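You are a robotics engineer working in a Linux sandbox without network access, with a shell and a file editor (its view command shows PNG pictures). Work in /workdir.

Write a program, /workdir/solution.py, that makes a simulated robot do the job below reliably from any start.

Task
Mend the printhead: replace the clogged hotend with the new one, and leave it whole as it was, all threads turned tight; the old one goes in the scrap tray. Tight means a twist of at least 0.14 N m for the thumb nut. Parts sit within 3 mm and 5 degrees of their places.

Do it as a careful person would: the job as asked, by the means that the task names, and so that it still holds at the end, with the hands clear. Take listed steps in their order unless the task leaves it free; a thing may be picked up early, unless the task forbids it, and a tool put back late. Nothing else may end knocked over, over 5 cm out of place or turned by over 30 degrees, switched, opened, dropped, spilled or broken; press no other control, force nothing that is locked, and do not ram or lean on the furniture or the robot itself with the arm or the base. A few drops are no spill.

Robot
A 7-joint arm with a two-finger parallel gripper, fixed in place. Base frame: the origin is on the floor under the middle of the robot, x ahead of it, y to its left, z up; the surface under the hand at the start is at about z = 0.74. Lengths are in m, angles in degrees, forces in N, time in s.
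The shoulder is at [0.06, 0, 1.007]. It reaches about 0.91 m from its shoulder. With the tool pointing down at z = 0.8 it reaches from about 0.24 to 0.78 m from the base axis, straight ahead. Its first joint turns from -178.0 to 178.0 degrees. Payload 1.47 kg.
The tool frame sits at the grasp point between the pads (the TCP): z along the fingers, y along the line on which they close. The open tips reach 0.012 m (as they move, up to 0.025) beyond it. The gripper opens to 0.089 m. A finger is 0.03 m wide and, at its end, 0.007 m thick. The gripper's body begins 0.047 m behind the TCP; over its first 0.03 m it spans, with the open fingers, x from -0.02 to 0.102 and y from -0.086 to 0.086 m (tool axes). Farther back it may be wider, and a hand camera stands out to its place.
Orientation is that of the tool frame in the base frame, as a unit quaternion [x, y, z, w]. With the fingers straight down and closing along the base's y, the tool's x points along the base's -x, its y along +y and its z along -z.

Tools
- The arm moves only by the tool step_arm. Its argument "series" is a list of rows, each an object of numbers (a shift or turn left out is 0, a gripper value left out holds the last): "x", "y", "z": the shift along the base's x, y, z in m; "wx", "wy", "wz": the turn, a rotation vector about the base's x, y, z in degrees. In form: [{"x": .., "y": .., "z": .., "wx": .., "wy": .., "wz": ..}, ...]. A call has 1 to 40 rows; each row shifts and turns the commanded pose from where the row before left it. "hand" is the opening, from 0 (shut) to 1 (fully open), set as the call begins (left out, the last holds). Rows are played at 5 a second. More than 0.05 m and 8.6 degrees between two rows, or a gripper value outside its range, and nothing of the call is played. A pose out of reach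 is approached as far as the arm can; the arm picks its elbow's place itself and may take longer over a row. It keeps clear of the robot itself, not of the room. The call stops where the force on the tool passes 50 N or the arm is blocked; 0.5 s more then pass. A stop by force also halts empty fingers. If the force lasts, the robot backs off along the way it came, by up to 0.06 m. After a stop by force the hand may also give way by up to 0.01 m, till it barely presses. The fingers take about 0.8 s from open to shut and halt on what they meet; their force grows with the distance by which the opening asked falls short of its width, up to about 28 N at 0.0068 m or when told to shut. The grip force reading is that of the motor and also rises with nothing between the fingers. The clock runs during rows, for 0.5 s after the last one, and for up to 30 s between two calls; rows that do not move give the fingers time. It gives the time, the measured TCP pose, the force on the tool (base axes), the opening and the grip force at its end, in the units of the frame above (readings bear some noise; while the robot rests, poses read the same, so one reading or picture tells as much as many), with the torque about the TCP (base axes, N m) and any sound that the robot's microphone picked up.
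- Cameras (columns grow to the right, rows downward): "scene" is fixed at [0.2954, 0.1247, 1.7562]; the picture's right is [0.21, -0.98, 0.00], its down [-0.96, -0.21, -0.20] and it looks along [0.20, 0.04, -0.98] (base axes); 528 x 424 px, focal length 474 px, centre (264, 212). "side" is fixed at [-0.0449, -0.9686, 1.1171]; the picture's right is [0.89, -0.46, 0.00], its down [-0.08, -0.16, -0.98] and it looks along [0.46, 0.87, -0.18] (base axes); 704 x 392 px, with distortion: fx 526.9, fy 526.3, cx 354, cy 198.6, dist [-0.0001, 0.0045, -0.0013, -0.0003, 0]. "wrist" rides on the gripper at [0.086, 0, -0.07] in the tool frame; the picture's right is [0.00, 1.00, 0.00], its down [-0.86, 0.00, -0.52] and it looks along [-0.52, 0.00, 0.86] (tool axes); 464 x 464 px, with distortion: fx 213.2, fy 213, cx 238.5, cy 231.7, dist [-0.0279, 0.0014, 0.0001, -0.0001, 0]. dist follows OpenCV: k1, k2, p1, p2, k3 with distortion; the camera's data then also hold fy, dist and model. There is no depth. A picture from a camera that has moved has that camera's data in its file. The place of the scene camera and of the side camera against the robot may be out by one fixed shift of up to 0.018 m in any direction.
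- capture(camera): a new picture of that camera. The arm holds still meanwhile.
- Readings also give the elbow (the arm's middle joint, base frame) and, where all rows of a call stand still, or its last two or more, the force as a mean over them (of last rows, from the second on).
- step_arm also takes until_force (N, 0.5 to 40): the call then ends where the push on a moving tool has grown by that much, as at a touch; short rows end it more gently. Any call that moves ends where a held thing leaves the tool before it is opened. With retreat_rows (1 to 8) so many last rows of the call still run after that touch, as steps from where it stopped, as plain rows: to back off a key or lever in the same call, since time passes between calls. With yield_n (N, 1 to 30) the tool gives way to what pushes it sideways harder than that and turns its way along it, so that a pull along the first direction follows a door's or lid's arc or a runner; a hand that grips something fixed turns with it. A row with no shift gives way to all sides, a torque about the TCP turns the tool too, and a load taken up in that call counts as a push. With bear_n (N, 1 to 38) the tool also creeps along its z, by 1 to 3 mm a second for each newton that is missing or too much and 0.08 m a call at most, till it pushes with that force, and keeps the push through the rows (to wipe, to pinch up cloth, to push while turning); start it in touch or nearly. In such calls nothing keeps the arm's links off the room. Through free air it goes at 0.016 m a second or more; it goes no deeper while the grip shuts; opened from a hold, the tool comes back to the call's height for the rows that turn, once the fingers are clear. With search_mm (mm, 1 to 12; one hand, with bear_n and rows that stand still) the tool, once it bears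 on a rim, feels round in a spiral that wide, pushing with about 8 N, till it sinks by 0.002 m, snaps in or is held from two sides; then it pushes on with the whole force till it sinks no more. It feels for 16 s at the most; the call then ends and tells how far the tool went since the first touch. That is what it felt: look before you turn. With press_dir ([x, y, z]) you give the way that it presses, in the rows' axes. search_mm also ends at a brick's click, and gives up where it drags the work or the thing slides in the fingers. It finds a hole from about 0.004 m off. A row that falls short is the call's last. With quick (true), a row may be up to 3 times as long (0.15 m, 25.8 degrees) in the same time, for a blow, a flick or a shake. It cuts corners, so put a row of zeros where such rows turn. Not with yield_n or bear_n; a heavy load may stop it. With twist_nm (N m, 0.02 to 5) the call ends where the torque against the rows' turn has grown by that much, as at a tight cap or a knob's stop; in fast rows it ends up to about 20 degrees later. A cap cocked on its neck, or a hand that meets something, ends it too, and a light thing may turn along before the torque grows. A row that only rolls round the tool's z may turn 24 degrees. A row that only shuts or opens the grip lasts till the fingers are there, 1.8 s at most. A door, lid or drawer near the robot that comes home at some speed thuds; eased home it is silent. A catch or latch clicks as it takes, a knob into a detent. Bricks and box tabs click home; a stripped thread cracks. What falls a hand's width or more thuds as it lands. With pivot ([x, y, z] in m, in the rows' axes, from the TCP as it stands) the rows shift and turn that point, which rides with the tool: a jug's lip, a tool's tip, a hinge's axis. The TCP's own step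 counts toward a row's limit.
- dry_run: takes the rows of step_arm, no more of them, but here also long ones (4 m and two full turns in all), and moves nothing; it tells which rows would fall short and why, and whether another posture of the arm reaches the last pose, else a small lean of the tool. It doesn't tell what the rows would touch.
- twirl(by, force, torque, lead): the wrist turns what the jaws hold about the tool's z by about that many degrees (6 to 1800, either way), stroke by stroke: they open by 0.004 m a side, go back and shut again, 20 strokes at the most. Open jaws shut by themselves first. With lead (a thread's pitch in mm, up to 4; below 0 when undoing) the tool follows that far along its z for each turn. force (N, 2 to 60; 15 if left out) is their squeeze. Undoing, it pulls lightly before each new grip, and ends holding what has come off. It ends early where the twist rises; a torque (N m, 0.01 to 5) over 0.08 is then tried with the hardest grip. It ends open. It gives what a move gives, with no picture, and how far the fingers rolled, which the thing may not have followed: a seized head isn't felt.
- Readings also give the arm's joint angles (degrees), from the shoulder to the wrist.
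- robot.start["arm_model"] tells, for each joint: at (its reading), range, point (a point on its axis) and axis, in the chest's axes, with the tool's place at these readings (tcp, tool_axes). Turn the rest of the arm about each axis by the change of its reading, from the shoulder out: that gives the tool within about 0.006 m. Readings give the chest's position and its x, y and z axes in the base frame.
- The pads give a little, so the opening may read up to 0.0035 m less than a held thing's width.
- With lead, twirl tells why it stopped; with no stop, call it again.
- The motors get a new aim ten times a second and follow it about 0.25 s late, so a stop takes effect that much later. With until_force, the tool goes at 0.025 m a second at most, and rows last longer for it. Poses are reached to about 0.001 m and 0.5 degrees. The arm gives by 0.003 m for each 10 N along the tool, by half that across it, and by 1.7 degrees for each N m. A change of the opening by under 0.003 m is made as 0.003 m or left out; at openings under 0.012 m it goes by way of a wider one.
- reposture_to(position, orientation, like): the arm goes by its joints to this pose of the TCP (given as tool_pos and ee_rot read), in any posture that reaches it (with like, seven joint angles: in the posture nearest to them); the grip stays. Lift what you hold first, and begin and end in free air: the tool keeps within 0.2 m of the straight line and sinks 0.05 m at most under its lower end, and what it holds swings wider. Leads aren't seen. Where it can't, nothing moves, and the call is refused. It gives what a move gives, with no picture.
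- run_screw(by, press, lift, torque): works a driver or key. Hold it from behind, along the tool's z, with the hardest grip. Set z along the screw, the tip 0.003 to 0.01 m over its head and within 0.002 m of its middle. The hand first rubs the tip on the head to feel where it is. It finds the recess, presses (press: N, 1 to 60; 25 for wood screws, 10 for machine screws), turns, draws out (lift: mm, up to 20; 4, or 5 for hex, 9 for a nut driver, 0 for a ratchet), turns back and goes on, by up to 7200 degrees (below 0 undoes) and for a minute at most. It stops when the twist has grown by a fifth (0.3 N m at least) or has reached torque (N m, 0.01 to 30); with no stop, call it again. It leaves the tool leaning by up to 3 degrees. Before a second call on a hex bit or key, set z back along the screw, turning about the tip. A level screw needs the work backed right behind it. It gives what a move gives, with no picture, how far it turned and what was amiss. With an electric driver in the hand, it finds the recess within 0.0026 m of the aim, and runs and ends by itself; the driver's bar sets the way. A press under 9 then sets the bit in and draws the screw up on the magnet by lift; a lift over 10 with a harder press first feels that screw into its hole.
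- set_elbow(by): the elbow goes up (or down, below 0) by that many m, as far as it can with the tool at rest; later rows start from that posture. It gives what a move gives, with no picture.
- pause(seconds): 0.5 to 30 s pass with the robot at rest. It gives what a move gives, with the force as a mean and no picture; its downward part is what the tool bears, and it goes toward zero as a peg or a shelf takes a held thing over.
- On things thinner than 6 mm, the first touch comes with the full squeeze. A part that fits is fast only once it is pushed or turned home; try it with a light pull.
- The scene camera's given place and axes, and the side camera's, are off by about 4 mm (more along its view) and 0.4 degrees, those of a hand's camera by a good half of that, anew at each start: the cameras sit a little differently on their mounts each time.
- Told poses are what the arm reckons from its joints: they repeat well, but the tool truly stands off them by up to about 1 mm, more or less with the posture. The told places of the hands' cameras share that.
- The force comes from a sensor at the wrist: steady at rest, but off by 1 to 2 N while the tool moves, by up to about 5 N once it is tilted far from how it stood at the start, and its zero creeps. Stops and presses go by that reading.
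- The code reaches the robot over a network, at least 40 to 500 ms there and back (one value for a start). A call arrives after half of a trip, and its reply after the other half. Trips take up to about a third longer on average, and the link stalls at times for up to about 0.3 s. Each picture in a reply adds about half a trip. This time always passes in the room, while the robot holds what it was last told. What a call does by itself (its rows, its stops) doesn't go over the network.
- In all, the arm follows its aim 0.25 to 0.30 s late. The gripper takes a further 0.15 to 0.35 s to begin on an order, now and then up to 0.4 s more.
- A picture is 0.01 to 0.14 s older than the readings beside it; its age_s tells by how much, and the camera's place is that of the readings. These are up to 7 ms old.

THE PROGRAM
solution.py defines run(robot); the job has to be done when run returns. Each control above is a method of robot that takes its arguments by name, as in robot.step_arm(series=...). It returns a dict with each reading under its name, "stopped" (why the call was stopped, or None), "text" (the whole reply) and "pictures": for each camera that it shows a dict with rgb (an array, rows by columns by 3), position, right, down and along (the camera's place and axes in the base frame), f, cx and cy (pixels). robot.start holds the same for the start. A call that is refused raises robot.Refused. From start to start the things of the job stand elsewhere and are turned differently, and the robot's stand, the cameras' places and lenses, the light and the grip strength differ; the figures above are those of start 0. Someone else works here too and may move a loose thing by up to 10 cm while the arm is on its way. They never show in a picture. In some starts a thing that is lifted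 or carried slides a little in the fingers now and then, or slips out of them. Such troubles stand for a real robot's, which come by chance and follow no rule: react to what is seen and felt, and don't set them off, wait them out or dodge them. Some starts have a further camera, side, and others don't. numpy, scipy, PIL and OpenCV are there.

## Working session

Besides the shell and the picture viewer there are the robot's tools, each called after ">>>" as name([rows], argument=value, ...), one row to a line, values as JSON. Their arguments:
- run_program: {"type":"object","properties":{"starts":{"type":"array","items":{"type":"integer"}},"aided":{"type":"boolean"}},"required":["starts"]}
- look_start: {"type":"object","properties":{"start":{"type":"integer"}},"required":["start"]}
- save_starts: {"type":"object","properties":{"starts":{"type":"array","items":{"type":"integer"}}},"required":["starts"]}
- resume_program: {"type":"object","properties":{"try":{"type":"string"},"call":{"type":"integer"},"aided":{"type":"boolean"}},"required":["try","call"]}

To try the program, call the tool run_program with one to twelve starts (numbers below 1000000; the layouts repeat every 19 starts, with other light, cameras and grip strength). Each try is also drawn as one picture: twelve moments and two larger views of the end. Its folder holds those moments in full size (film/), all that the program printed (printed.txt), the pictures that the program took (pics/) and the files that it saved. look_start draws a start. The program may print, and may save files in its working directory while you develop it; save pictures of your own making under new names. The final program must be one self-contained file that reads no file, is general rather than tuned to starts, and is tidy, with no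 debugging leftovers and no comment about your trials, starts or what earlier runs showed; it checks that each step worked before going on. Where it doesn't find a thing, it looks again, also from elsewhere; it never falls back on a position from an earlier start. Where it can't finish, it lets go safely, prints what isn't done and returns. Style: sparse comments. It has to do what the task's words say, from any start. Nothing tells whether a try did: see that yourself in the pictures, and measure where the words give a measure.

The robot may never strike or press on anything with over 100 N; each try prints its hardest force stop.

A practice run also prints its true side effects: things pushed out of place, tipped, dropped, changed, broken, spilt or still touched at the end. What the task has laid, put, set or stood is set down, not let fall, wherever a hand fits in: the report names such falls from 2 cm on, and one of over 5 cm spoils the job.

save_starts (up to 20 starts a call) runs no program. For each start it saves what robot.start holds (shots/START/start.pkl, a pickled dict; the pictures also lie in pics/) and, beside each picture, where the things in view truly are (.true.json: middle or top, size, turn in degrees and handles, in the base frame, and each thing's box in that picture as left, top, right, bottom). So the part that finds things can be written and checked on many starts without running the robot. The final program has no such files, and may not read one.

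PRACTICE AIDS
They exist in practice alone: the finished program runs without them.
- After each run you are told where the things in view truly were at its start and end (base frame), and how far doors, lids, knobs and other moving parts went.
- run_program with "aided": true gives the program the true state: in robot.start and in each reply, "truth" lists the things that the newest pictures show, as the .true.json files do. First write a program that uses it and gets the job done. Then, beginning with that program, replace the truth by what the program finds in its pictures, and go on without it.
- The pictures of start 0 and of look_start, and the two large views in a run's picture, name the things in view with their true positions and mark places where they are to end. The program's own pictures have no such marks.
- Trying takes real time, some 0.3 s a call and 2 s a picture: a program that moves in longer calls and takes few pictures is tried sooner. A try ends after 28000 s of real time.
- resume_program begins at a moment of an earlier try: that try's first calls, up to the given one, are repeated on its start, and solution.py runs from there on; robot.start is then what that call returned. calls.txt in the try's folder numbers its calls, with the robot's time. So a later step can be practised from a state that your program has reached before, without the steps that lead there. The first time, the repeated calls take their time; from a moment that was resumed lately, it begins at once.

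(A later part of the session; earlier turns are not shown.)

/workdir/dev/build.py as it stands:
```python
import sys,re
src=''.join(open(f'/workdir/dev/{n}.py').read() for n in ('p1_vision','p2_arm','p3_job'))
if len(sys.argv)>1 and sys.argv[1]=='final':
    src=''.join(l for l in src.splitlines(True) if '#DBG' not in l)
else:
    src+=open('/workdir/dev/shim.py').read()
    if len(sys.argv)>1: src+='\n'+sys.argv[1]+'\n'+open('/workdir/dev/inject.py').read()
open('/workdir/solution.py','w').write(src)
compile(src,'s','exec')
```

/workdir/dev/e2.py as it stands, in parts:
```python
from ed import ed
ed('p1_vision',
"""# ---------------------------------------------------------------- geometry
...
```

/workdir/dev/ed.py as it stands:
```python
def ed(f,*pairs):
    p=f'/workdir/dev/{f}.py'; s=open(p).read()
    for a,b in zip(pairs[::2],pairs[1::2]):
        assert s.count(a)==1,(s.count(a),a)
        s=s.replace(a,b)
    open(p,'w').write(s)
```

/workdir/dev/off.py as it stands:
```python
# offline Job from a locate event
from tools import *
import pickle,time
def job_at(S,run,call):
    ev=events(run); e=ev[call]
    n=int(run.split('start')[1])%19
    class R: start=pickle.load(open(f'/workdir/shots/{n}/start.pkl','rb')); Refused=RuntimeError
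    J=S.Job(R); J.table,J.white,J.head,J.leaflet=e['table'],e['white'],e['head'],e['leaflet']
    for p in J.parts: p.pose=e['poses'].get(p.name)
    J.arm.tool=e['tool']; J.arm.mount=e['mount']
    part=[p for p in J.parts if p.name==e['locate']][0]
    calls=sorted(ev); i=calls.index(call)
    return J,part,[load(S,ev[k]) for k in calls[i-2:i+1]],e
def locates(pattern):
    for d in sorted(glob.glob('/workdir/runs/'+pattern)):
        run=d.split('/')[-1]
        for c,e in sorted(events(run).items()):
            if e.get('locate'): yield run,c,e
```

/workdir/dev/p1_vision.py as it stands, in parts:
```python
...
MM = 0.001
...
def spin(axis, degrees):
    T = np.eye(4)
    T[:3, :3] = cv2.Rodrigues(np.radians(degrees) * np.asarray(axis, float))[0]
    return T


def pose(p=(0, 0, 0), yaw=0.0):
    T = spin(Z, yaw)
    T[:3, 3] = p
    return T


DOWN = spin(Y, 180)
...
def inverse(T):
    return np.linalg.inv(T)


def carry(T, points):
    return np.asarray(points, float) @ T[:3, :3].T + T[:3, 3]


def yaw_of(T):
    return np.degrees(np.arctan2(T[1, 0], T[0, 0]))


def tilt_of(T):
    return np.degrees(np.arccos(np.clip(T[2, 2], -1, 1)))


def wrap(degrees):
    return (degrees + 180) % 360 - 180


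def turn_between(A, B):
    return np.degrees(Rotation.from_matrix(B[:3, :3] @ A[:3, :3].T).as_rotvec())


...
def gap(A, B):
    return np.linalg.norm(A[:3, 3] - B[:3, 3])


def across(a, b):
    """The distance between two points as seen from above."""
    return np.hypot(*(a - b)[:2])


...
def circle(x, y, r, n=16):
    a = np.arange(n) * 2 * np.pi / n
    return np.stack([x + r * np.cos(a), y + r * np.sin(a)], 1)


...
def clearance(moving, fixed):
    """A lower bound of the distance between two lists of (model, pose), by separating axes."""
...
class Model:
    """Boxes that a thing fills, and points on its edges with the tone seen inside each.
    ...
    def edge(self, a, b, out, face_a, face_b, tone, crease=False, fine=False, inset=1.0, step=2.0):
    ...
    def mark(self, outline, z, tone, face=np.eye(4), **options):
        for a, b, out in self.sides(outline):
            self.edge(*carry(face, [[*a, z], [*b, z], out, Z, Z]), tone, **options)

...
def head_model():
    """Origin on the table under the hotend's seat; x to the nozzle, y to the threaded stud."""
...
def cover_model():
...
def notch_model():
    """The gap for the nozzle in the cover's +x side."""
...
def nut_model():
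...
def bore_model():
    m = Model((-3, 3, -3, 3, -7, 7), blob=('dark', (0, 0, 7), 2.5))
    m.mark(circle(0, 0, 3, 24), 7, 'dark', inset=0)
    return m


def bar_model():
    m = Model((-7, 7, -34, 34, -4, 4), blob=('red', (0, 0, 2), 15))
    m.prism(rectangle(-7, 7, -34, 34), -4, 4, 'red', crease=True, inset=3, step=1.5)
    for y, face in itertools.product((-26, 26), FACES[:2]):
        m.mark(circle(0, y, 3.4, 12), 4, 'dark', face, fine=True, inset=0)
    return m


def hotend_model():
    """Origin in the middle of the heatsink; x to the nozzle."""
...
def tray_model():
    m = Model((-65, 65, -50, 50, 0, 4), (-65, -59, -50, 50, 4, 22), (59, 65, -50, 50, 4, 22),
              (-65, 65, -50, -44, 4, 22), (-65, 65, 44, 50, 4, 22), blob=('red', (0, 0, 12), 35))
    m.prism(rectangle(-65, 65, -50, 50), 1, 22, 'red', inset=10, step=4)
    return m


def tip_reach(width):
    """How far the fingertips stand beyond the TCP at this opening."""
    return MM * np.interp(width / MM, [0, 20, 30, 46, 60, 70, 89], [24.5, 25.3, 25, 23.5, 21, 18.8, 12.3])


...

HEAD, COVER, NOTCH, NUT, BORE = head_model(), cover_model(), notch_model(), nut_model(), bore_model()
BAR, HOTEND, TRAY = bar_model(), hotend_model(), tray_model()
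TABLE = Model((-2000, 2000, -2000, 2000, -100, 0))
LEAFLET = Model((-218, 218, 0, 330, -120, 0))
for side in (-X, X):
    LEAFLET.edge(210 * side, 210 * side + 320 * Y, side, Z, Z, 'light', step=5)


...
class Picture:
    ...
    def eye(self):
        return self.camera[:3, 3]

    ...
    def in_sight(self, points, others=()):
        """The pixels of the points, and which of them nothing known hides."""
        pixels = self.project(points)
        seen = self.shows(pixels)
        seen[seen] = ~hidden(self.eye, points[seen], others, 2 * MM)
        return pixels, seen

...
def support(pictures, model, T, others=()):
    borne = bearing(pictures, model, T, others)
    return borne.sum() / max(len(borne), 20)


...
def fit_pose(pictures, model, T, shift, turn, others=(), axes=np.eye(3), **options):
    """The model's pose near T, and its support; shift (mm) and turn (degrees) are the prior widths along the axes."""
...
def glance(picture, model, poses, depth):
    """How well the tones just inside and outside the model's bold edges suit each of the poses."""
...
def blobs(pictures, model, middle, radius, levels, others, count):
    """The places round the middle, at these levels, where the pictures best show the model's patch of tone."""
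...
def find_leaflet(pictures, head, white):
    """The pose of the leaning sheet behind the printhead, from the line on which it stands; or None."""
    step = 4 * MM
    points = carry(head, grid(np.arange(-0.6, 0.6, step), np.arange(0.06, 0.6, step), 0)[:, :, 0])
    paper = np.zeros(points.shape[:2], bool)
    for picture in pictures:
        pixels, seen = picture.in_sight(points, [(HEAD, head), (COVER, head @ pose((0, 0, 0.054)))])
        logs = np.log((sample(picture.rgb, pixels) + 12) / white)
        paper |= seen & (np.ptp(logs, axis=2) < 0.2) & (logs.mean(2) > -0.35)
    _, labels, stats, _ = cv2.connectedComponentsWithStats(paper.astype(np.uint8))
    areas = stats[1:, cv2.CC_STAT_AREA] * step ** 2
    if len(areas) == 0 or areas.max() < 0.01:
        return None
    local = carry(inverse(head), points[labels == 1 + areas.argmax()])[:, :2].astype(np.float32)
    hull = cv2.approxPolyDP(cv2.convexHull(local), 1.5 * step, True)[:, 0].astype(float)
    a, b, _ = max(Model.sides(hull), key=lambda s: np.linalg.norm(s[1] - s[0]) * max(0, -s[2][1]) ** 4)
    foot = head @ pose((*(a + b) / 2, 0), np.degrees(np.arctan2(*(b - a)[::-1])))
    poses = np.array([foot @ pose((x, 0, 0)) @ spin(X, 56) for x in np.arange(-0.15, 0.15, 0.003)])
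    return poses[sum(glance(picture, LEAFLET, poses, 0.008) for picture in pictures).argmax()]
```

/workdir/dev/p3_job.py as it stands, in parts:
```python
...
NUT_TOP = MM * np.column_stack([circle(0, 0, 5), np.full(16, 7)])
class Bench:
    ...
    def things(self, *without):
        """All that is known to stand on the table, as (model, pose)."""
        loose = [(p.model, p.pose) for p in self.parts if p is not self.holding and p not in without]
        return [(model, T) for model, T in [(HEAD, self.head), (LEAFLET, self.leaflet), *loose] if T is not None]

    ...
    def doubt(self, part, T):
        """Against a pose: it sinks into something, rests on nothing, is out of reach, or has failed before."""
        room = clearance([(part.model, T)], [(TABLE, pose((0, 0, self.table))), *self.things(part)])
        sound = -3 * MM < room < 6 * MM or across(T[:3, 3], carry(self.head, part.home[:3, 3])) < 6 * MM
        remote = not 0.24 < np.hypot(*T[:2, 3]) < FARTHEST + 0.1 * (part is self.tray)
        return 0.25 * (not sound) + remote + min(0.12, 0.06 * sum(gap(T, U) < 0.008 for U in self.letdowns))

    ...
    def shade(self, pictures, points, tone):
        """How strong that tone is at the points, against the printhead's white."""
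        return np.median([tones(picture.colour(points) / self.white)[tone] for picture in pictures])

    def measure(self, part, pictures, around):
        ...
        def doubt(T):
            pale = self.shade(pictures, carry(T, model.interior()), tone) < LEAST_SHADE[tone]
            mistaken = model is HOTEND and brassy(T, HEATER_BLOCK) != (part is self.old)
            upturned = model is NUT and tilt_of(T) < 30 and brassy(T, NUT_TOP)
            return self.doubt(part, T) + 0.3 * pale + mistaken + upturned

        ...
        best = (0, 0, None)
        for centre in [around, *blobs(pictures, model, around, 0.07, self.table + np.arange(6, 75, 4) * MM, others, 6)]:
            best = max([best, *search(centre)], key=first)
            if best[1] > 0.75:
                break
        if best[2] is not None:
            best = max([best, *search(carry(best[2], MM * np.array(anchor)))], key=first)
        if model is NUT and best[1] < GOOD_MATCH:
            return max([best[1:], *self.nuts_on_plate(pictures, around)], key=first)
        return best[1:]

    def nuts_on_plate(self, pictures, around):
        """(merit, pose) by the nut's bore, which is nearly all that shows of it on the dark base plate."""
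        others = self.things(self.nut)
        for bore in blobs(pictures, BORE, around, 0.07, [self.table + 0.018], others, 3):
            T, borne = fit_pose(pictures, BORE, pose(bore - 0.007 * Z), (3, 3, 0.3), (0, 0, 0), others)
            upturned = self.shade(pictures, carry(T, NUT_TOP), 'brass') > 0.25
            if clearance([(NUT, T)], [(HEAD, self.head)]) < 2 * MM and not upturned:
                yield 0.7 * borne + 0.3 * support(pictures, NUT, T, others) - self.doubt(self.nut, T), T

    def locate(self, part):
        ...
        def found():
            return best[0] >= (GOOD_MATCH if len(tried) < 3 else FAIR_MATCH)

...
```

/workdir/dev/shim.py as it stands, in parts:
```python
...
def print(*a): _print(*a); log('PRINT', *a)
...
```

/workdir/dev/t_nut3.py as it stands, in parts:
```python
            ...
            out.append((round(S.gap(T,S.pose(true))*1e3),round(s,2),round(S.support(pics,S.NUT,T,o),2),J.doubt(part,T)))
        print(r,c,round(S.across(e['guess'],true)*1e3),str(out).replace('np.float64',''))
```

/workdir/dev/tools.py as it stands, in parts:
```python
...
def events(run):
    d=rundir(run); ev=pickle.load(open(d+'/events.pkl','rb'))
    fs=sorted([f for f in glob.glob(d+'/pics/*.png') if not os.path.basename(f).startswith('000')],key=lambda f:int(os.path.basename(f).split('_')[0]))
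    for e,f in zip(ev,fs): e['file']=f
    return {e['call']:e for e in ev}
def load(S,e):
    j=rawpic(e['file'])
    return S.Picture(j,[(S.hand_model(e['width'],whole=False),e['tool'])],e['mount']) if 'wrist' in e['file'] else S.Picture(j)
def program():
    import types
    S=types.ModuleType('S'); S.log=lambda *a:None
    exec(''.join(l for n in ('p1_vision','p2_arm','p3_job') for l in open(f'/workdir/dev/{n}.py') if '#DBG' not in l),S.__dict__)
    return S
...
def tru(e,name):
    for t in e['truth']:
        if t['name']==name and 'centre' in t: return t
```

View /workdir/pics/v.png

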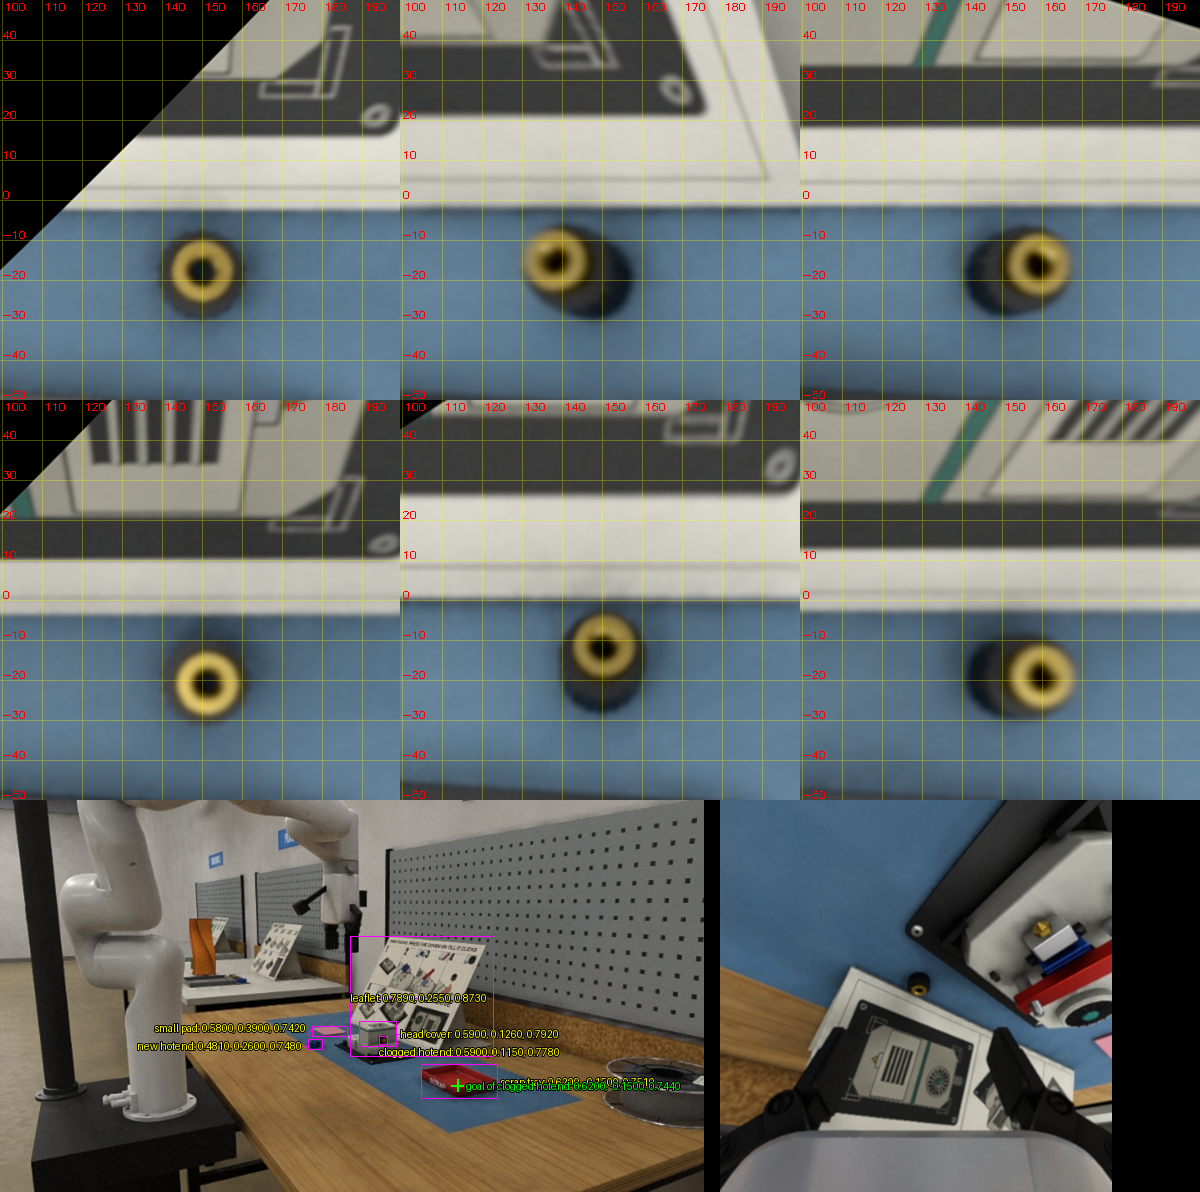

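```bash
cd /workdir/dev && export OMP_NUM_THREADS=1 OPENBLAS_NUM_THREADS=1 && cat > t6.py <<'E'
from off import *
S=program()
M=S.Model((-210,210,0,320,-3,0))
for side in (-S.X,S.X): M.edge(210*side,210*side+320*S.Y,side,S.Z,S.Z,'light',step=5)
M.edge([-210,0,0],[210,0,0],-S.Y,S.Z,S.Z,'light',step=5)
for d in sorted(glob.glob('/workdir/runs/028_start*')+glob.glob('/workdir/runs/024_start95*')):
    run=d.split('/')[-1]; ev=events(run); e=[e for e in ev.values() if e.get('locate')][0]; L=e['leaflet']
    if L is None: print(run,None); continue
    ks=[k for k in sorted(ev) if 'wrist' in ev[k]['file']][:4]
    for k in ks: ev[k]['mount']=e['mount']
    pics=[load(S,ev[k]) for k in ks]; o=[(S.HEAD,e['head']),(S.COVER,e['head']@S.pose((0,0,.052)))]
    T,b=S.fit_pose(pics,M,L,(5,8,8),(3,0,3),o,axes=L[:3,:3],reaches=(12,10,8,6,4,3,2))
    D=S.inverse(L)@T; t=tru(e,'leaflet')
    print(run,np.round(D[:3,3]*1e3,1),np.round(S.turn_between(np.eye(4),D),1),round(b,2),'h',round((T[2,3]-e['table'])*1e3,1), t and np.round(S.carry(S.inverse(T),t['centre'])*1e3), t and t.get('size'))
E
python3 t6.py
```

```text
024_start951 [-6.4  5.6  8.2] [ 3.9 -0.   0.1] 0.98 h 5.7 [  1. 160. -21.] [0.42, 0.193, 0.265]
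024_start952 [-11.5   0.9   7.8] [ 2.8 -0.  -0.4] 0.96 h 6.2 [  2. 159. -17.] [0.42, 0.193, 0.265]
024_start953 [1.6 3.1 6.6] [ 5.8 -0.   0.1] 0.79 h 3.6 [153. 160. -24.] [0.42, 0.193, 0.265]
024_start954 [ 7.7 -0.6  4. ] [ 4.1  0.  -0. ] 0.98 h 4.0 [ -1. 160. -18.] [0.42, 0.193, 0.265]
024_start955 [9.  1.9 7.2] [4.4 0.  0.3] 0.93 h 5.2 None None
024_start956 [5.6 3.9 8.5] [4.1 0.  0.2] 0.79 h 5.4 [  1. 158. -18.] [0.42, 0.193, 0.265]
024_start957 [-2.   2.7  5.4] [4.  0.  0.2] 0.96 h 4.5 [  2. 159. -19.] [0.42, 0.193, 0.265]
024_start958 [-8.6  1.8  6. ] [ 3.9 -0.  -0.2] 0.92 h 3.4 [ -4. 162. -17.] [0.42, 0.193, 0.265]
024_start959 [-11.2  -2.2   3.3] [ 3.9 -0.  -0.7] 0.65 h 4.5 [ 91. 153.  -5.] [0.42, 0.193, 0.265]
028_start1 [-4.6  3.3  6.5] [3.7 0.  0.2] 0.93 h 4.9 [  2. 161. -20.] [0.42, 0.193, 0.265]
028_start12 [0.5 3.  4.6] [ 5.6 -0.   0. ] 0.77 h 4.2 [154. 159. -23.] [0.42, 0.193, 0.265]
028_start13 [1.  0.6 6. ] [ 5.2 -0.   0.6] 0.73 h 2.4 [155. 160. -22.] [0.42, 0.193, 0.265]
028_start14 [-3.7  2.1  5. ] [ 4.3 -0.  -0.4] 0.88 h 5.0 [ -3. 159. -20.] [0.42, 0.193, 0.265]
028_start2 [-10.1  -1.5   7.7] [ 3.9 -0.  -0. ] 0.94 h 5.6 [ -1. 160. -20.] [0.42, 0.193, 0.265]
028_start3 [-5.3  0.9  3.4] [-4.5 -0.  -0.2] 0.71 h 3.8 [ 22. 161.   7.] [0.42, 0.193, 0.265]
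028_start7 [-2.4  1.1  4.2] [4.4 0.  0.1] 0.89 h 4.4 [  2. 159. -20.] [0.42, 0.193, 0.265]
028_start8 [-5.8 -0.5  4.8] [ 3.9 -0.  -0.2] 0.97 h 5.2 [ -1. 159. -20.] [0.42, 0.193, 0.265]
```

```bash
cd /workdir/dev && export OMP_NUM_THREADS=1 OPENBLAS_NUM_THREADS=1 && cat > e3.py <<'E'
from ed import ed
ed('p1_vision',
"""LEAFLET = Model((-218, 218, 0, 330, -120, 0))
for side in (-X, X):
    LEAFLET.edge(210 * side, 210 * side + 320 * Y, side, Z, Z, 'light', step=5)
""","",
"""def tip_reach(width):""","""def leaflet_model():
    \"\"\"Origin in the middle of the lower edge; y up the sheet, z out of its face.\"\"\"
    m = Model((-214, 214, -3, 325, -120, 1))
    for side in (-X, X):
        m.edge(210 * side, 210 * side + 320 * Y, side, Z, Z, 'light', step=5)
    m.edge(-210 * X, 210 * X, -Y, Z, Z, 'light', step=5)
    return m


def tip_reach(width):""",
"""BAR, HOTEND, TRAY = bar_model(), hotend_model(), tray_model()
""","""BAR, HOTEND, TRAY, LEAFLET = bar_model(), hotend_model(), tray_model(), leaflet_model()
""",
"""    poses = np.array([foot @ pose((x, 0, 0)) @ spin(X, 56) for x in np.arange(-0.15, 0.15, 0.003)])
    return poses[sum(glance(picture, LEAFLET, poses, 0.008) for picture in pictures).argmax()]
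""","""    poses = np.array([foot @ pose((x, -0.004, 0.005)) @ spin(X, 60) for x in np.arange(-0.15, 0.15, 0.003)])
    T = poses[sum(glance(picture, LEAFLET, poses, 0.006) for picture in pictures).argmax()]
    return fit_pose(pictures, LEAFLET, T, (4, 4, 0), (0, 0, 1), known, reaches=(8, 6, 4, 3, 2))[0]
""",
"""    paper = np.zeros(points.shape[:2], bool)
    for picture in pictures:
        pixels, seen = picture.in_sight(points, [(HEAD, head), (COVER, head @ pose((0, 0, 0.054)))])
""","""    paper, known = np.zeros(points.shape[:2], bool), [(HEAD, head), (COVER, head @ pose((0, 0, 0.054)))]
    for picture in pictures:
        pixels, seen = picture.in_sight(points, known)
""")
E
python3 e3.py; cat > t6.py <<'E'
from off import *
import multiprocessing as mp
S=program()
def one(d):
    run=d.split('/')[-1]; ev=events(run); e=[e for e in ev.values() if e.get('locate')][0]
    ks=[k for k in sorted(ev) if 'wrist' in ev[k]['file']][:4]
    for k in ks: ev[k]['mount']=e['mount']
    pics=[load(S,ev[k]) for k in ks]
    T=S.find_leaflet(pics,e['head'],e['white']); t=[tru(x,'leaflet') for x in ev.values() if tru(x,'leaflet')]
    if T is None: return run,None,bool(t)
    return run,np.round(S.carry(S.inverse(T),t[0]['centre'])*1e3),round(S.wrap(S.yaw_of(T)-t[0]['yaw']),1),round(S.support(pics,S.LEAFLET,T),2)
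with mp.Pool(2) as P:
    for r in P.imap(one,sorted(glob.glob('/workdir/runs/028_start*')+glob.glob('/workdir/runs/024_start*')+glob.glob('/workdir/runs/023_start*'))): print(*r)
E
python3 t6.py
```

```text
023_start0 [  1. 160. -20.] 0.5 0.97
023_start11 [  3. 160. -20.] 1.0 0.96
023_start17 [ -4. 158. -18.] -0.1 0.83
023_start18 [  1. 161. -21.] 0.6 0.95
023_start4 [  1. 158. -18.] -0.5 0.96
023_start6 [  1. 159. -20.] 0.7 0.8
024_start951 [  1. 161. -21.] -0.0 0.96
024_start952 [  3. 159. -19.] 0.4 0.96
024_start953 [  0. 160. -19.] -0.4 0.78
024_start954 [ -2. 160. -19.] -0.9 0.97
024_start955 [  0. 159. -18.] -0.3 0.94
024_start956 [  1. 159. -18.] 0.7 0.81
024_start957 [  1. 159. -19.] 0.2 0.95
024_start958 [ -2. 160. -19.] -0.5 0.91
024_start959 [  0. 159. -19.] -0.3 0.87
024_start960 [  0. 159. -20.] -0.3 0.9
024_start961 [ -0. 161. -21.] 0.3 0.94
024_start962 [  1. 158. -18.] -0.1 0.89
028_start1 [  2. 161. -21.] 0.2 0.93
028_start12 [  1. 159. -19.] 0.0 0.82
028_start13 [  1. 160. -20.] 0.1 0.87
028_start14 [ -2. 159. -19.] -0.3 0.79
028_start2 [ -1. 160. -20.] 0.3 0.9
028_start3 [ -3. 159. -18.] -0.8 0.94
028_start7 [  1. 159. -19.] 0.2 0.84
028_start8 [ -1. 159. -20.] -0.4 0.96
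```

```bash
cd /workdir/dev && export OMP_NUM_THREADS=1 OPENBLAS_NUM_THREADS=1 && cat > e4.py <<'E'
from ed import ed
ed('p1_vision',
"""def bar_model():""","""def collar_model():
    m = Model((-3, 3, -3, 3, -7, 7), blob=('brass', (0, 0, -7), 5))
    m.mark(circle(0, 0, 6.8, 36), 7, 'brass', DOWN, inset=0)
    m.mark(circle(0, 0, 3.2, 18), 7, 'dark', DOWN, inset=0)
    return m


def bar_model():""",
"""HEAD, COVER, NOTCH, NUT, BORE = head_model(), cover_model(), notch_model(), nut_model(), bore_model()
""","""HEAD, COVER, NOTCH = head_model(), cover_model(), notch_model()
NUT, BORE, COLLAR = nut_model(), bore_model(), collar_model()
""")
ed('p3_job',
"self.nuts_on_plate(pictures, around)","self.nuts_by_face(pictures, around)",
"""    def nuts_on_plate(self, pictures, around):
        \"\"\"(merit, pose) by the nut's bore, which is nearly all that shows of it on the dark base plate.\"\"\"
        others = self.things(self.nut)
        for bore in blobs(pictures, BORE, around, 0.07, [self.table + 0.018], others, 3):
            T, borne = fit_pose(pictures, BORE, pose(bore - 0.007 * Z), (3, 3, 0.3), (0, 0, 0), others)
            upturned = self.shade(pictures, carry(T, NUT_TOP), 'brass') > 0.25
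            if clearance([(NUT, T)], [(HEAD, self.head)]) < 2 * MM and not upturned:
                yield 0.7 * borne + 0.3 * support(pictures, NUT, T, others) - self.doubt(self.nut, T), T
""","""    def nuts_by_face(self, pictures, around):
        \"\"\"(merit, pose) by the nut's bore or brass collar, which is nearly all that shows on a dark ground.\"\"\"
        others = self.things(self.nut)
        for face, turn in ((BORE, pose()), (COLLAR, DOWN)):
            for top in blobs(pictures, face, around, 0.07, self.table + np.array([0.014, 0.018]), others, 3):
                T, borne = fit_pose(pictures, face, pose(top - 0.007 * Z) @ turn, (3, 3, 1.5), (0, 0, 0), others)
                brassy = self.shade(pictures, carry(pose(T[:3, 3]), NUT_TOP), 'brass') > 0.25
                if brassy == (face is COLLAR):
                    yield 0.7 * borne + 0.3 * support(pictures, NUT, T, others) - self.doubt(self.nut, T), T
""")
E
python3 e4.py; cat > t7.py <<'E'
from off import *
import multiprocessing as mp
S=program()
def one(a):
    J,part,pics,e=job_at(S,*a); r=list(J.nuts_by_face(pics,e['guess'])); t=tru(e,'thumb nut')
    if not r: return a,0,None,None,t and t['tilt'],t and round(S.across(e['guess'],np.array(t['centre']))*1e3)
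    m,T=max(r,key=S.first)
    return a,round(float(m),2),t and round(np.linalg.norm(T[:3,3]-t['centre'])*1e3,1),round(S.tilt_of(T)),t and t['tilt'],t and round(S.across(e['guess'],np.array(t['centre']))*1e3)
L=[(r,c) for p in ('028_start*','025_start2','026_start[017]') for r,c,e in locates(p) if 'nut' in e['locate']]
with mp.Pool(2) as P: R=P.map(one,L)
good=[r for r in R if r[2] is not None and r[2]<3.2 and r[3]==r[4]]
print('true up',sorted(r[1] for r in good if r[3]==0)); print('true down',sorted(r[1] for r in good if r[3]))
print('false',[r for r in sorted(R,key=lambda r:-r[1]) if r not in good][:8])
print('missed',[r for r in R if r not in good and r[4] in (0,180) and r[5]<60])
E
time python3 t7.py | sed 's/np.float64//g'
```

```text
true up [0.68, 0.72, 0.72, 0.74, 0.74, 0.75, 0.75, 0.75, 0.76, 0.76, 0.76, 0.77, 0.77, 0.79, 0.79, 0.8, 0.8, 0.8, 0.8, 0.81, 0.81, 0.81, 0.81, 0.82, 0.84, 0.85, 0.86, 0.89, 0.89, 0.9, 0.9, 0.9, 0.92, 0.92, 0.92, 0.93]
true down [0.58, 0.61, 0.64, 0.65, 0.65, 0.66, 0.66, 0.67, 0.68, 0.68, 0.68, 0.68, 0.68, 0.69, 0.69, 0.69, 0.69, 0.69, 0.7, 0.7, 0.7, 0.7, 0.71, 0.71, 0.71, 0.71, 0.72, 0.72, 0.74, 0.74, 0.75, 0.75, 0.76, 0.77, 0.77, 0.77, 0.78, 0.79, 0.8, 0.8]
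false [(('026_start0', 230), 0.56, (6.4), 0, 50, 5), (('028_start14', 113), 0.44, (6.5), 0, 45, 61), (('026_start1', 311), 0.44, (4.5), 180, 180, 75), (('028_start12', 77), 0.42, None, 0, None, None), (('028_start12', 294), 0.42, (7.9), 0, 90, 3), (('026_start7', 680), 0.42, (111.3), 0, 0, 175), (('028_start3', 231), 0.41, (9.8), 0, 90, 0), (('026_start1', 218), 0.41, (6.8), 0, 45, 3)]
missed []
real	1m58.645s
user	3m44.837s
sys	0m6.465s
```

```bash
cd /workdir/dev && export OMP_NUM_THREADS=1 OPENBLAS_NUM_THREADS=1 && cat > t8.py <<'E'
from off import *
S=program(); D=[]
for p in ('028_start*','025_start2','026_start[01]'):
    for r,c,e in locates(p):
        t=tru(e,'thumb nut')
        if 'nut' in e['locate'] and t and t['tilt']==180 and e['found'] is not None and np.linalg.norm(e['found'][:3,3]-t['centre'])<0.003:
            J,part,pics,e=job_at(S,r,c); D.append((pics,S.pose(e['found'][:3,3])@S.DOWN,J.things(part)))
print(len(D))
for tone,rs in (('brass',(6.4,6.6,6.8,7.0,7.2)),('dark',(2.6,2.8,3.0,3.2,3.4))):
  for r in rs:
    m=S.Model((-3,3,-3,3,-7,7)); m.mark(S.circle(0,0,r,36),7,tone,S.DOWN,inset=0)
    F=[S.fit_pose(p,m,T,(3,3,1.5),(0,0,0),o) for p,T,o in D[::2]]
    print(tone,r,np.round(np.percentile([f[1] for f in F],[10,50]),2),np.round(np.mean([f[0][2,3]-d[1][2,3] for f,d in zip(F,D[::2])])*1e3,2))
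E
python3 t8.py
```

```text
31
brass 6.4 [0.66 0.71] 0.0
brass 6.6 [0.68 0.75] -0.02
brass 6.8 [0.66 0.72] -0.05
brass 7.0 [0.56 0.6 ] -0.02
brass 7.2 [0.44 0.47] -0.03
dark 2.6 [0.33 0.53] -0.53
dark 2.8 [0.42 0.63] -0.59
dark 3.0 [0.54 0.71] -0.54
dark 3.2 [0.66 0.77] -0.52
dark 3.4 [0.7  0.76] -0.48
```

```bash
cd /workdir/dev && export OMP_NUM_THREADS=1 OPENBLAS_NUM_THREADS=1 && cat > e5.py <<'E'
from ed import ed
ed('p1_vision',"circle(0, 0, 6.8, 36)","circle(0, 0, 6.6, 36)","circle(0, 0, 3.2, 18)","circle(0, 0, 3.3, 18)")
ed('p3_job',
"""                    yield 0.7 * borne + 0.3 * support(pictures, NUT, T, others) - self.doubt(self.nut, T), T
""","""                    merit = 0.7 * borne + 0.3 * support(pictures, NUT, T, others) + 0.1 * brassy
                    yield merit - self.doubt(self.nut, T), T
""",
"""                borne = max(borne, support([picture], BORE, T, self.things(part)) - 0.2)
""","""                borne = max(borne, *(support([picture], face, T, self.things(part)) - 0.2 for face in (BORE, COLLAR)))
""",
"""                self.letdowns += [p.pose for p in part if p.pose is not None]
""","",
"""        part.pose = best[1]
        return True
""","""        part.pose = best[1]
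        if not found():
            self.poor_matches.append(part.pose)
        return True
""",
"self.setbacks, self.letdowns, self.misgrips = 0, [], []","self.setbacks, self.poor_matches, self.misgrips = 0, [], []",
"self.setbacks, self.letdowns, self.misgrips, trouble","self.setbacks, self.poor_matches, self.misgrips, trouble",
"""        return 0.25 * (not sound) + remote + min(0.12, 0.06 * sum(gap(T, U) < 0.008 for U in self.letdowns))
""","""        return 0.25 * (not sound) + remote + 0.04 * sum(gap(T, other) < 0.008 for other in self.poor_matches)
""",
"or has failed before.","or was tried on a poor match.")
E
python3 e5.py; grep -n letdowns p3_job.py; python3 build.py "INJECT={'cover':0.4,'thumb nut':0.6,'clamp bar':0.4,'new hotend':0.6,'clogged hotend':0.3}; PLATE=0.3; FLIP={}"
```

```text
(no output)
```

>>> run_program(starts=[1,7,4,6,9,10,11,15,16,17], aided=true)

```text
start 1: the program ran to its end; ended at 2606 s after 687 calls; force stops 0; side effects: none; picture: runs/029_start1/film.png
truly, at the start (base frame, m): new hotend middle [0.631, 0.273, 0.748], turned 84.0 degrees; head cover middle [0.59, 0.026, 0.792], turned -90.0 degrees; clogged hotend middle [0.59, 0.015, 0.778], turned -90.0 degrees; scrap tray top [0.62, -0.25, 0.744], turned 90.0 degrees; small pad middle [0.58, 0.29, 0.742], turned -90.0 degrees
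truly, at the end (base frame, m): new hotend middle [0.59, 0.015, 0.778], turned -89.0 degrees; clamp bar middle [0.59, 0.026, 0.79], turned -90.0 degrees; thumb nut middle [0.651, -0.018, 0.751], turned 85.0 degrees; head cover middle [0.395, 0.024, 0.761], turned -86.0 degrees; clogged hotend middle [0.623, -0.26, 0.752], turned -70.0 degrees; scrap tray top [0.62, -0.25, 0.744], turned 90.0 degrees; scrap tray middle [0.62, -0.25, 0.751], turned -90.0 degrees; pla filament spool middle [0.88, -0.52, 0.772], turned 130.0 degrees
Trying again: INJECTED thumb nut.
Trying again: INJECTED new hotend.
Trying again: the new hotend does not go in.
Trying again: INJECTED thumb nut.
Trying again: a finger met something at the thumb nut.
Trying again: a finger met something at the thumb nut.
Trying again: a finger met something at the thumb nut.
Trying again: a finger met something at the thumb nut.
Trying again: a finger met something at the thumb nut.
Stopped, as DEV time limit. Not done: tighten the thumb nut; press on the cover.

start 7: the program ran to its end; ended at 2604 s after 606 calls; force stops 0; side effects: none; picture: runs/029_start7/film.png
truly, at the start (base frame, m): new hotend middle [0.495, 0.355, 0.748], turned -161.0 degrees; head cover middle [0.59, 0.226, 0.792], turned -90.0 degrees; clogged hotend middle [0.59, 0.215, 0.778], turned -90.0 degrees; scrap tray top [0.62, -0.05, 0.744], turned 90.0 degrees; scrap tray middle [0.62, -0.05, 0.751], turned -90.0 degrees; leaflet middle [0.824, 0.123, 0.873], turned -96.0 degrees
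truly, at the end (base frame, m): new hotend middle [0.59, 0.215, 0.778], turned -90.0 degrees; clamp bar middle [0.59, 0.227, 0.79], turned -90.0 degrees; thumb nut middle [0.592, 0.301, 0.788], turned 36.0 degrees; head cover middle [0.395, 0.197, 0.761], turned 31.0 degrees; clogged hotend middle [0.615, -0.038, 0.752], turned 115.0 degrees; scrap tray top [0.62, -0.05, 0.744], turned 90.0 degrees
Trying again: INJECTED cover.
Trying again: the thumb nut slipped out of the fingers.
Trying again: INJECTED thumb nut.
Trying again: the thumb nut was not found.
Stopped, as DEV time limit. Not done: tighten the thumb nut; press on the cover.

start 4: the program ran to its end; ended at 2608 s after 576 calls; force stops 0; side effects: none; picture: runs/029_start4/film.png
truly, at the start (base frame, m): new hotend middle [0.753, 0.209, 0.752], turned -65.0 degrees; head cover middle [0.69, 0.176, 0.792], turned -90.0 degrees; clogged hotend middle [0.69, 0.165, 0.778], turned -90.0 degrees; scrap tray top [0.72, -0.1, 0.744], turned 90.0 degrees
truly, at the end (base frame, m): new hotend middle [0.69, 0.165, 0.778], turned -90.0 degrees; clamp bar middle [0.69, 0.176, 0.79], turned 90.0 degrees; thumb nut middle [0.518, -0.118, 0.75], turned -107.0 degrees; head cover middle [0.495, 0.176, 0.761], turned -68.0 degrees; clogged hotend middle [0.717, -0.089, 0.752], turned 112.0 degrees; scrap tray top [0.72, -0.1, 0.744], turned 90.0 degrees; leaflet middle [0.983, 0.128, 0.873], turned -87.0 degrees; small pad middle [0.68, 0.44, 0.742], turned -90.0 degrees; scrap tray middle [0.72, -0.1, 0.751], turned -90.0 degrees
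Trying again: INJECTED thumb nut.
Trying again: INJECTED clamp bar.
Trying again: INJECTED new hotend.
Trying again: INJECTED thumb nut.
Stopped, as DEV time limit. Not done: tighten the thumb nut; press on the cover.

start 6: the program ran to its end; ended at 1442 s after 464 calls; force stops 0; side effects: none; picture: runs/029_start6/film.png
truly, at the start (base frame, m): new hotend middle [0.65, 0.173, 0.752], turned -75.0 degrees; head cover middle [0.59, 0.176, 0.792], turned -90.0 degrees; clogged hotend middle [0.59, 0.165, 0.778], turned -90.0 degrees; scrap tray top [0.62, -0.1, 0.744], turned 90.0 degrees; scrap tray middle [0.62, -0.1, 0.751], turned -90.0 degrees
truly, at the end (base frame, m): new hotend middle [0.59, 0.165, 0.778], turned -90.0 degrees; head cover middle [0.59, 0.176, 0.792], turned -90.0 degrees; clogged hotend middle [0.62, -0.111, 0.752], turned -85.0 degrees; scrap tray top [0.62, -0.1, 0.744], turned 90.0 degrees; leaflet middle [0.875, 0.17, 0.873], turned -83.0 degrees; small pad middle [0.58, 0.44, 0.742], turned -90.0 degrees; scrap tray middle [0.62, -0.1, 0.751], turned -90.0 degrees
Trying again: INJECTED thumb nut.
Trying again: INJECTED clogged hotend.
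Trying again: the grip on the clogged hotend failed.
Trying again: INJECTED thumb nut.
Trying again: INJECTED cover.
The printhead is mended.

start 9: the program ran to its end; ended at 1496 s after 500 calls; force stops 0; side effects: none; picture: runs/029_start9/film.png
truly, at the start (base frame, m): new hotend middle [0.585, 0.275, 0.753], turned -132.0 degrees; head cover middle [0.59, 0.076, 0.792], turned -90.0 degrees; clogged hotend middle [0.59, 0.065, 0.778], turned -90.0 degrees; scrap tray top [0.62, -0.2, 0.744], turned 90.0 degrees; small pad middle [0.574, 0.318, 0.742], turned -97.0 degrees
truly, at the end (base frame, m): new hotend middle [0.59, 0.065, 0.778], turned -90.0 degrees; head cover middle [0.59, 0.076, 0.792], turned -90.0 degrees; clogged hotend middle [0.617, -0.188, 0.752], turned 115.0 degrees; scrap tray top [0.62, -0.2, 0.744], turned 90.0 degrees; leaflet middle [0.828, -0.006, 0.873], turned -99.0 degrees; small pad middle [0.574, 0.318, 0.742], turned -96.0 degrees; scrap tray middle [0.62, -0.2, 0.751], turned -90.0 degrees
Trying again: INJECTED cover.
Trying again: INJECTED new hotend.
Trying again: INJECTED clamp bar.
Trying again: INJECTED thumb nut.
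Trying again: the arm fell short of a pose.
Trying again: the cover is no longer where it was.
Trying again: the arm fell short of a pose.
Trying again: the arm fell short of a pose.
Trying again: the arm fell short of a pose.
Trying again: the arm fell short of a pose.
Trying again: the arm fell short of a pose.
The printhead is mended.

start 10: the program ran to its end; ended at 1230 s after 404 calls; force stops 0; side effects: none; picture: runs/029_start10/film.png
truly, at the start (base frame, m): new hotend middle [0.702, 0.027, 0.748], turned 66.0 degrees; head cover middle [0.59, 0.126, 0.792], turned -90.0 degrees; clogged hotend middle [0.59, 0.115, 0.778], turned -90.0 degrees; scrap tray top [0.62, -0.15, 0.744], turned 90.0 degrees; scrap tray middle [0.62, -0.15, 0.751], turned -90.0 degrees
truly, at the end (base frame, m): new hotend middle [0.59, 0.115, 0.778], turned -90.0 degrees; head cover middle [0.59, 0.126, 0.792], turned -90.0 degrees; clogged hotend middle [0.618, -0.141, 0.752], turned 105.0 degrees; scrap tray top [0.62, -0.15, 0.744], turned 90.0 degrees; leaflet middle [0.887, 0.111, 0.873], turned -84.0 degrees; small pad middle [0.58, 0.39, 0.742], turned -90.0 degrees; scrap tray middle [0.62, -0.15, 0.751], turned -90.0 degrees
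Trying again: INJECTED thumb nut.
Trying again: INJECTED new hotend.
Trying again: INJECTED thumb nut.
The printhead is mended.

start 11: the program ran to its end; ended at 2619 s after 491 calls; force stops 0; side effects: none; picture: runs/029_start11/film.png
truly, at the start (base frame, m): new hotend middle [0.533, 0.184, 0.752], turned -121.0 degrees; head cover middle [0.59, 0.076, 0.792], turned -90.0 degrees; clogged hotend middle [0.59, 0.065, 0.778], turned -90.0 degrees; scrap tray top [0.62, -0.2, 0.744], turned 90.0 degrees; small pad middle [0.58, 0.34, 0.742], turned -90.0 degrees
truly, at the end (base frame, m): new hotend middle [0.533, 0.184, 0.752], turned -121.0 degrees; clamp bar middle [0.59, 0.076, 0.79], turned -90.0 degrees; head cover middle [0.395, 0.075, 0.761], turned -78.0 degrees; clogged hotend middle [0.59, 0.065, 0.778], turned -90.0 degrees; scrap tray top [0.62, -0.2, 0.744], turned 90.0 degrees; leaflet middle [0.809, 0.081, 0.873], turned -97.0 degrees; scrap tray middle [0.62, -0.2, 0.751], turned -90.0 degrees; small pad middle [0.58, 0.34, 0.742], turned -90.0 degrees
Trying again: INJECTED thumb nut.
Trying again: the thumb nut is no longer where it was.
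Trying again: the thumb nut was not found.
Stopped, as DEV time limit. Not done: unscrew the thumb nut; take off the clamp bar; put the clogged hotend in the tray; seat the new hotend; put on the clamp bar; tighten the thumb nut; press on the cover.

start 15: the program ran to its end; ended at 1245 s after 395 calls; force stops 0; side effects: none; picture: runs/029_start15/film.png
truly, at the start (base frame, m): new hotend middle [0.181, 0.687, 0.748], turned -69.0 degrees; head cover middle [0.363, 0.612, 0.792], turned -45.0 degrees; clogged hotend middle [0.371, 0.604, 0.778], turned -45.0 degrees; scrap tray top [0.58, 0.438, 0.744], turned 135.0 degrees; scrap tray middle [0.58, 0.438, 0.751], turned -45.0 degrees
truly, at the end (base frame, m): new hotend middle [0.372, 0.605, 0.778], turned -45.0 degrees; head cover middle [0.363, 0.612, 0.792], turned -45.0 degrees; clogged hotend middle [0.574, 0.43, 0.752], turned -125.0 degrees; scrap tray top [0.58, 0.438, 0.744], turned 135.0 degrees; leaflet middle [0.428, 0.837, 0.873], turned -44.0 degrees; small pad middle [0.17, 0.792, 0.742], turned -45.0 degrees; scrap tray middle [0.58, 0.438, 0.751], turned -45.0 degrees
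Trying again: INJECTED thumb nut.
Trying again: INJECTED clamp bar.
Trying again: INJECTED clogged hotend.
Trying again: the cover shifted in the fingers.
Trying again: the cover slipped out of the fingers.
Trying again: the cover is no longer where it was.
The printhead is mended.

start 16: the program ran to its end; ended at 2605 s after 651 calls; force stops 0; side effects: ph nut on the floor; picture: runs/029_start16/film.png
truly, at the start (base frame, m): new hotend middle [0.653, 0.225, 0.748], turned 150.0 degrees; head cover middle [0.59, 0.076, 0.792], turned -90.0 degrees; clogged hotend middle [0.59, 0.065, 0.778], turned -90.0 degrees; scrap tray top [0.62, -0.2, 0.744], turned 90.0 degrees; small pad middle [0.58, 0.34, 0.742], turned -90.0 degrees
truly, at the end (base frame, m): new hotend middle [0.59, 0.065, 0.778], turned -90.0 degrees; clamp bar middle [0.59, 0.076, 0.79], turned 90.0 degrees; head cover middle [0.381, 0.06, 0.78], turned 101.0 degrees; clogged hotend middle [0.615, -0.192, 0.752], turned 114.0 degrees; scrap tray top [0.62, -0.2, 0.744], turned 90.0 degrees
Trying again: INJECTED cover.
Trying again: INJECTED clamp bar.
Trying again: the arm fell short of a pose.
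Trying again: INJECTED thumb nut.
Trying again: there is no room to grip the thumb nut.
Stopped, as DEV time limit. Not done: tighten the thumb nut; press on the cover.

start 17: the program ran to its end; ended at 1543 s after 440 calls; force stops 0; side effects: none; picture: runs/029_start17/film.png
truly, at the start (base frame, m): new hotend middle [0.665, 0.229, 0.75], turned 69.0 degrees; head cover middle [0.59, 0.226, 0.792], turned -90.0 degrees; clogged hotend middle [0.59, 0.215, 0.778], turned -90.0 degrees; scrap tray top [0.62, -0.05, 0.744], turned 90.0 degrees; scrap tray middle [0.62, -0.05, 0.751], turned -90.0 degrees
truly, at the end (base frame, m): new hotend middle [0.59, 0.215, 0.778], turned -90.0 degrees; head cover middle [0.59, 0.226, 0.792], turned -90.0 degrees; clogged hotend middle [0.615, -0.042, 0.752], turned 115.0 degrees; scrap tray top [0.62, -0.05, 0.744], turned 90.0 degrees; leaflet middle [0.846, 0.301, 0.873], turned -85.0 degrees; small pad middle [0.58, 0.49, 0.742], turned -90.0 degrees; scrap tray middle [0.62, -0.05, 0.751], turned -90.0 degrees
Trying again: INJECTED thumb nut.
Trying again: the grip on the thumb nut failed.
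Trying again: INJECTED clamp bar.
Trying again: INJECTED new hotend.
Trying again: INJECTED thumb nut.
The printhead is mended.
```

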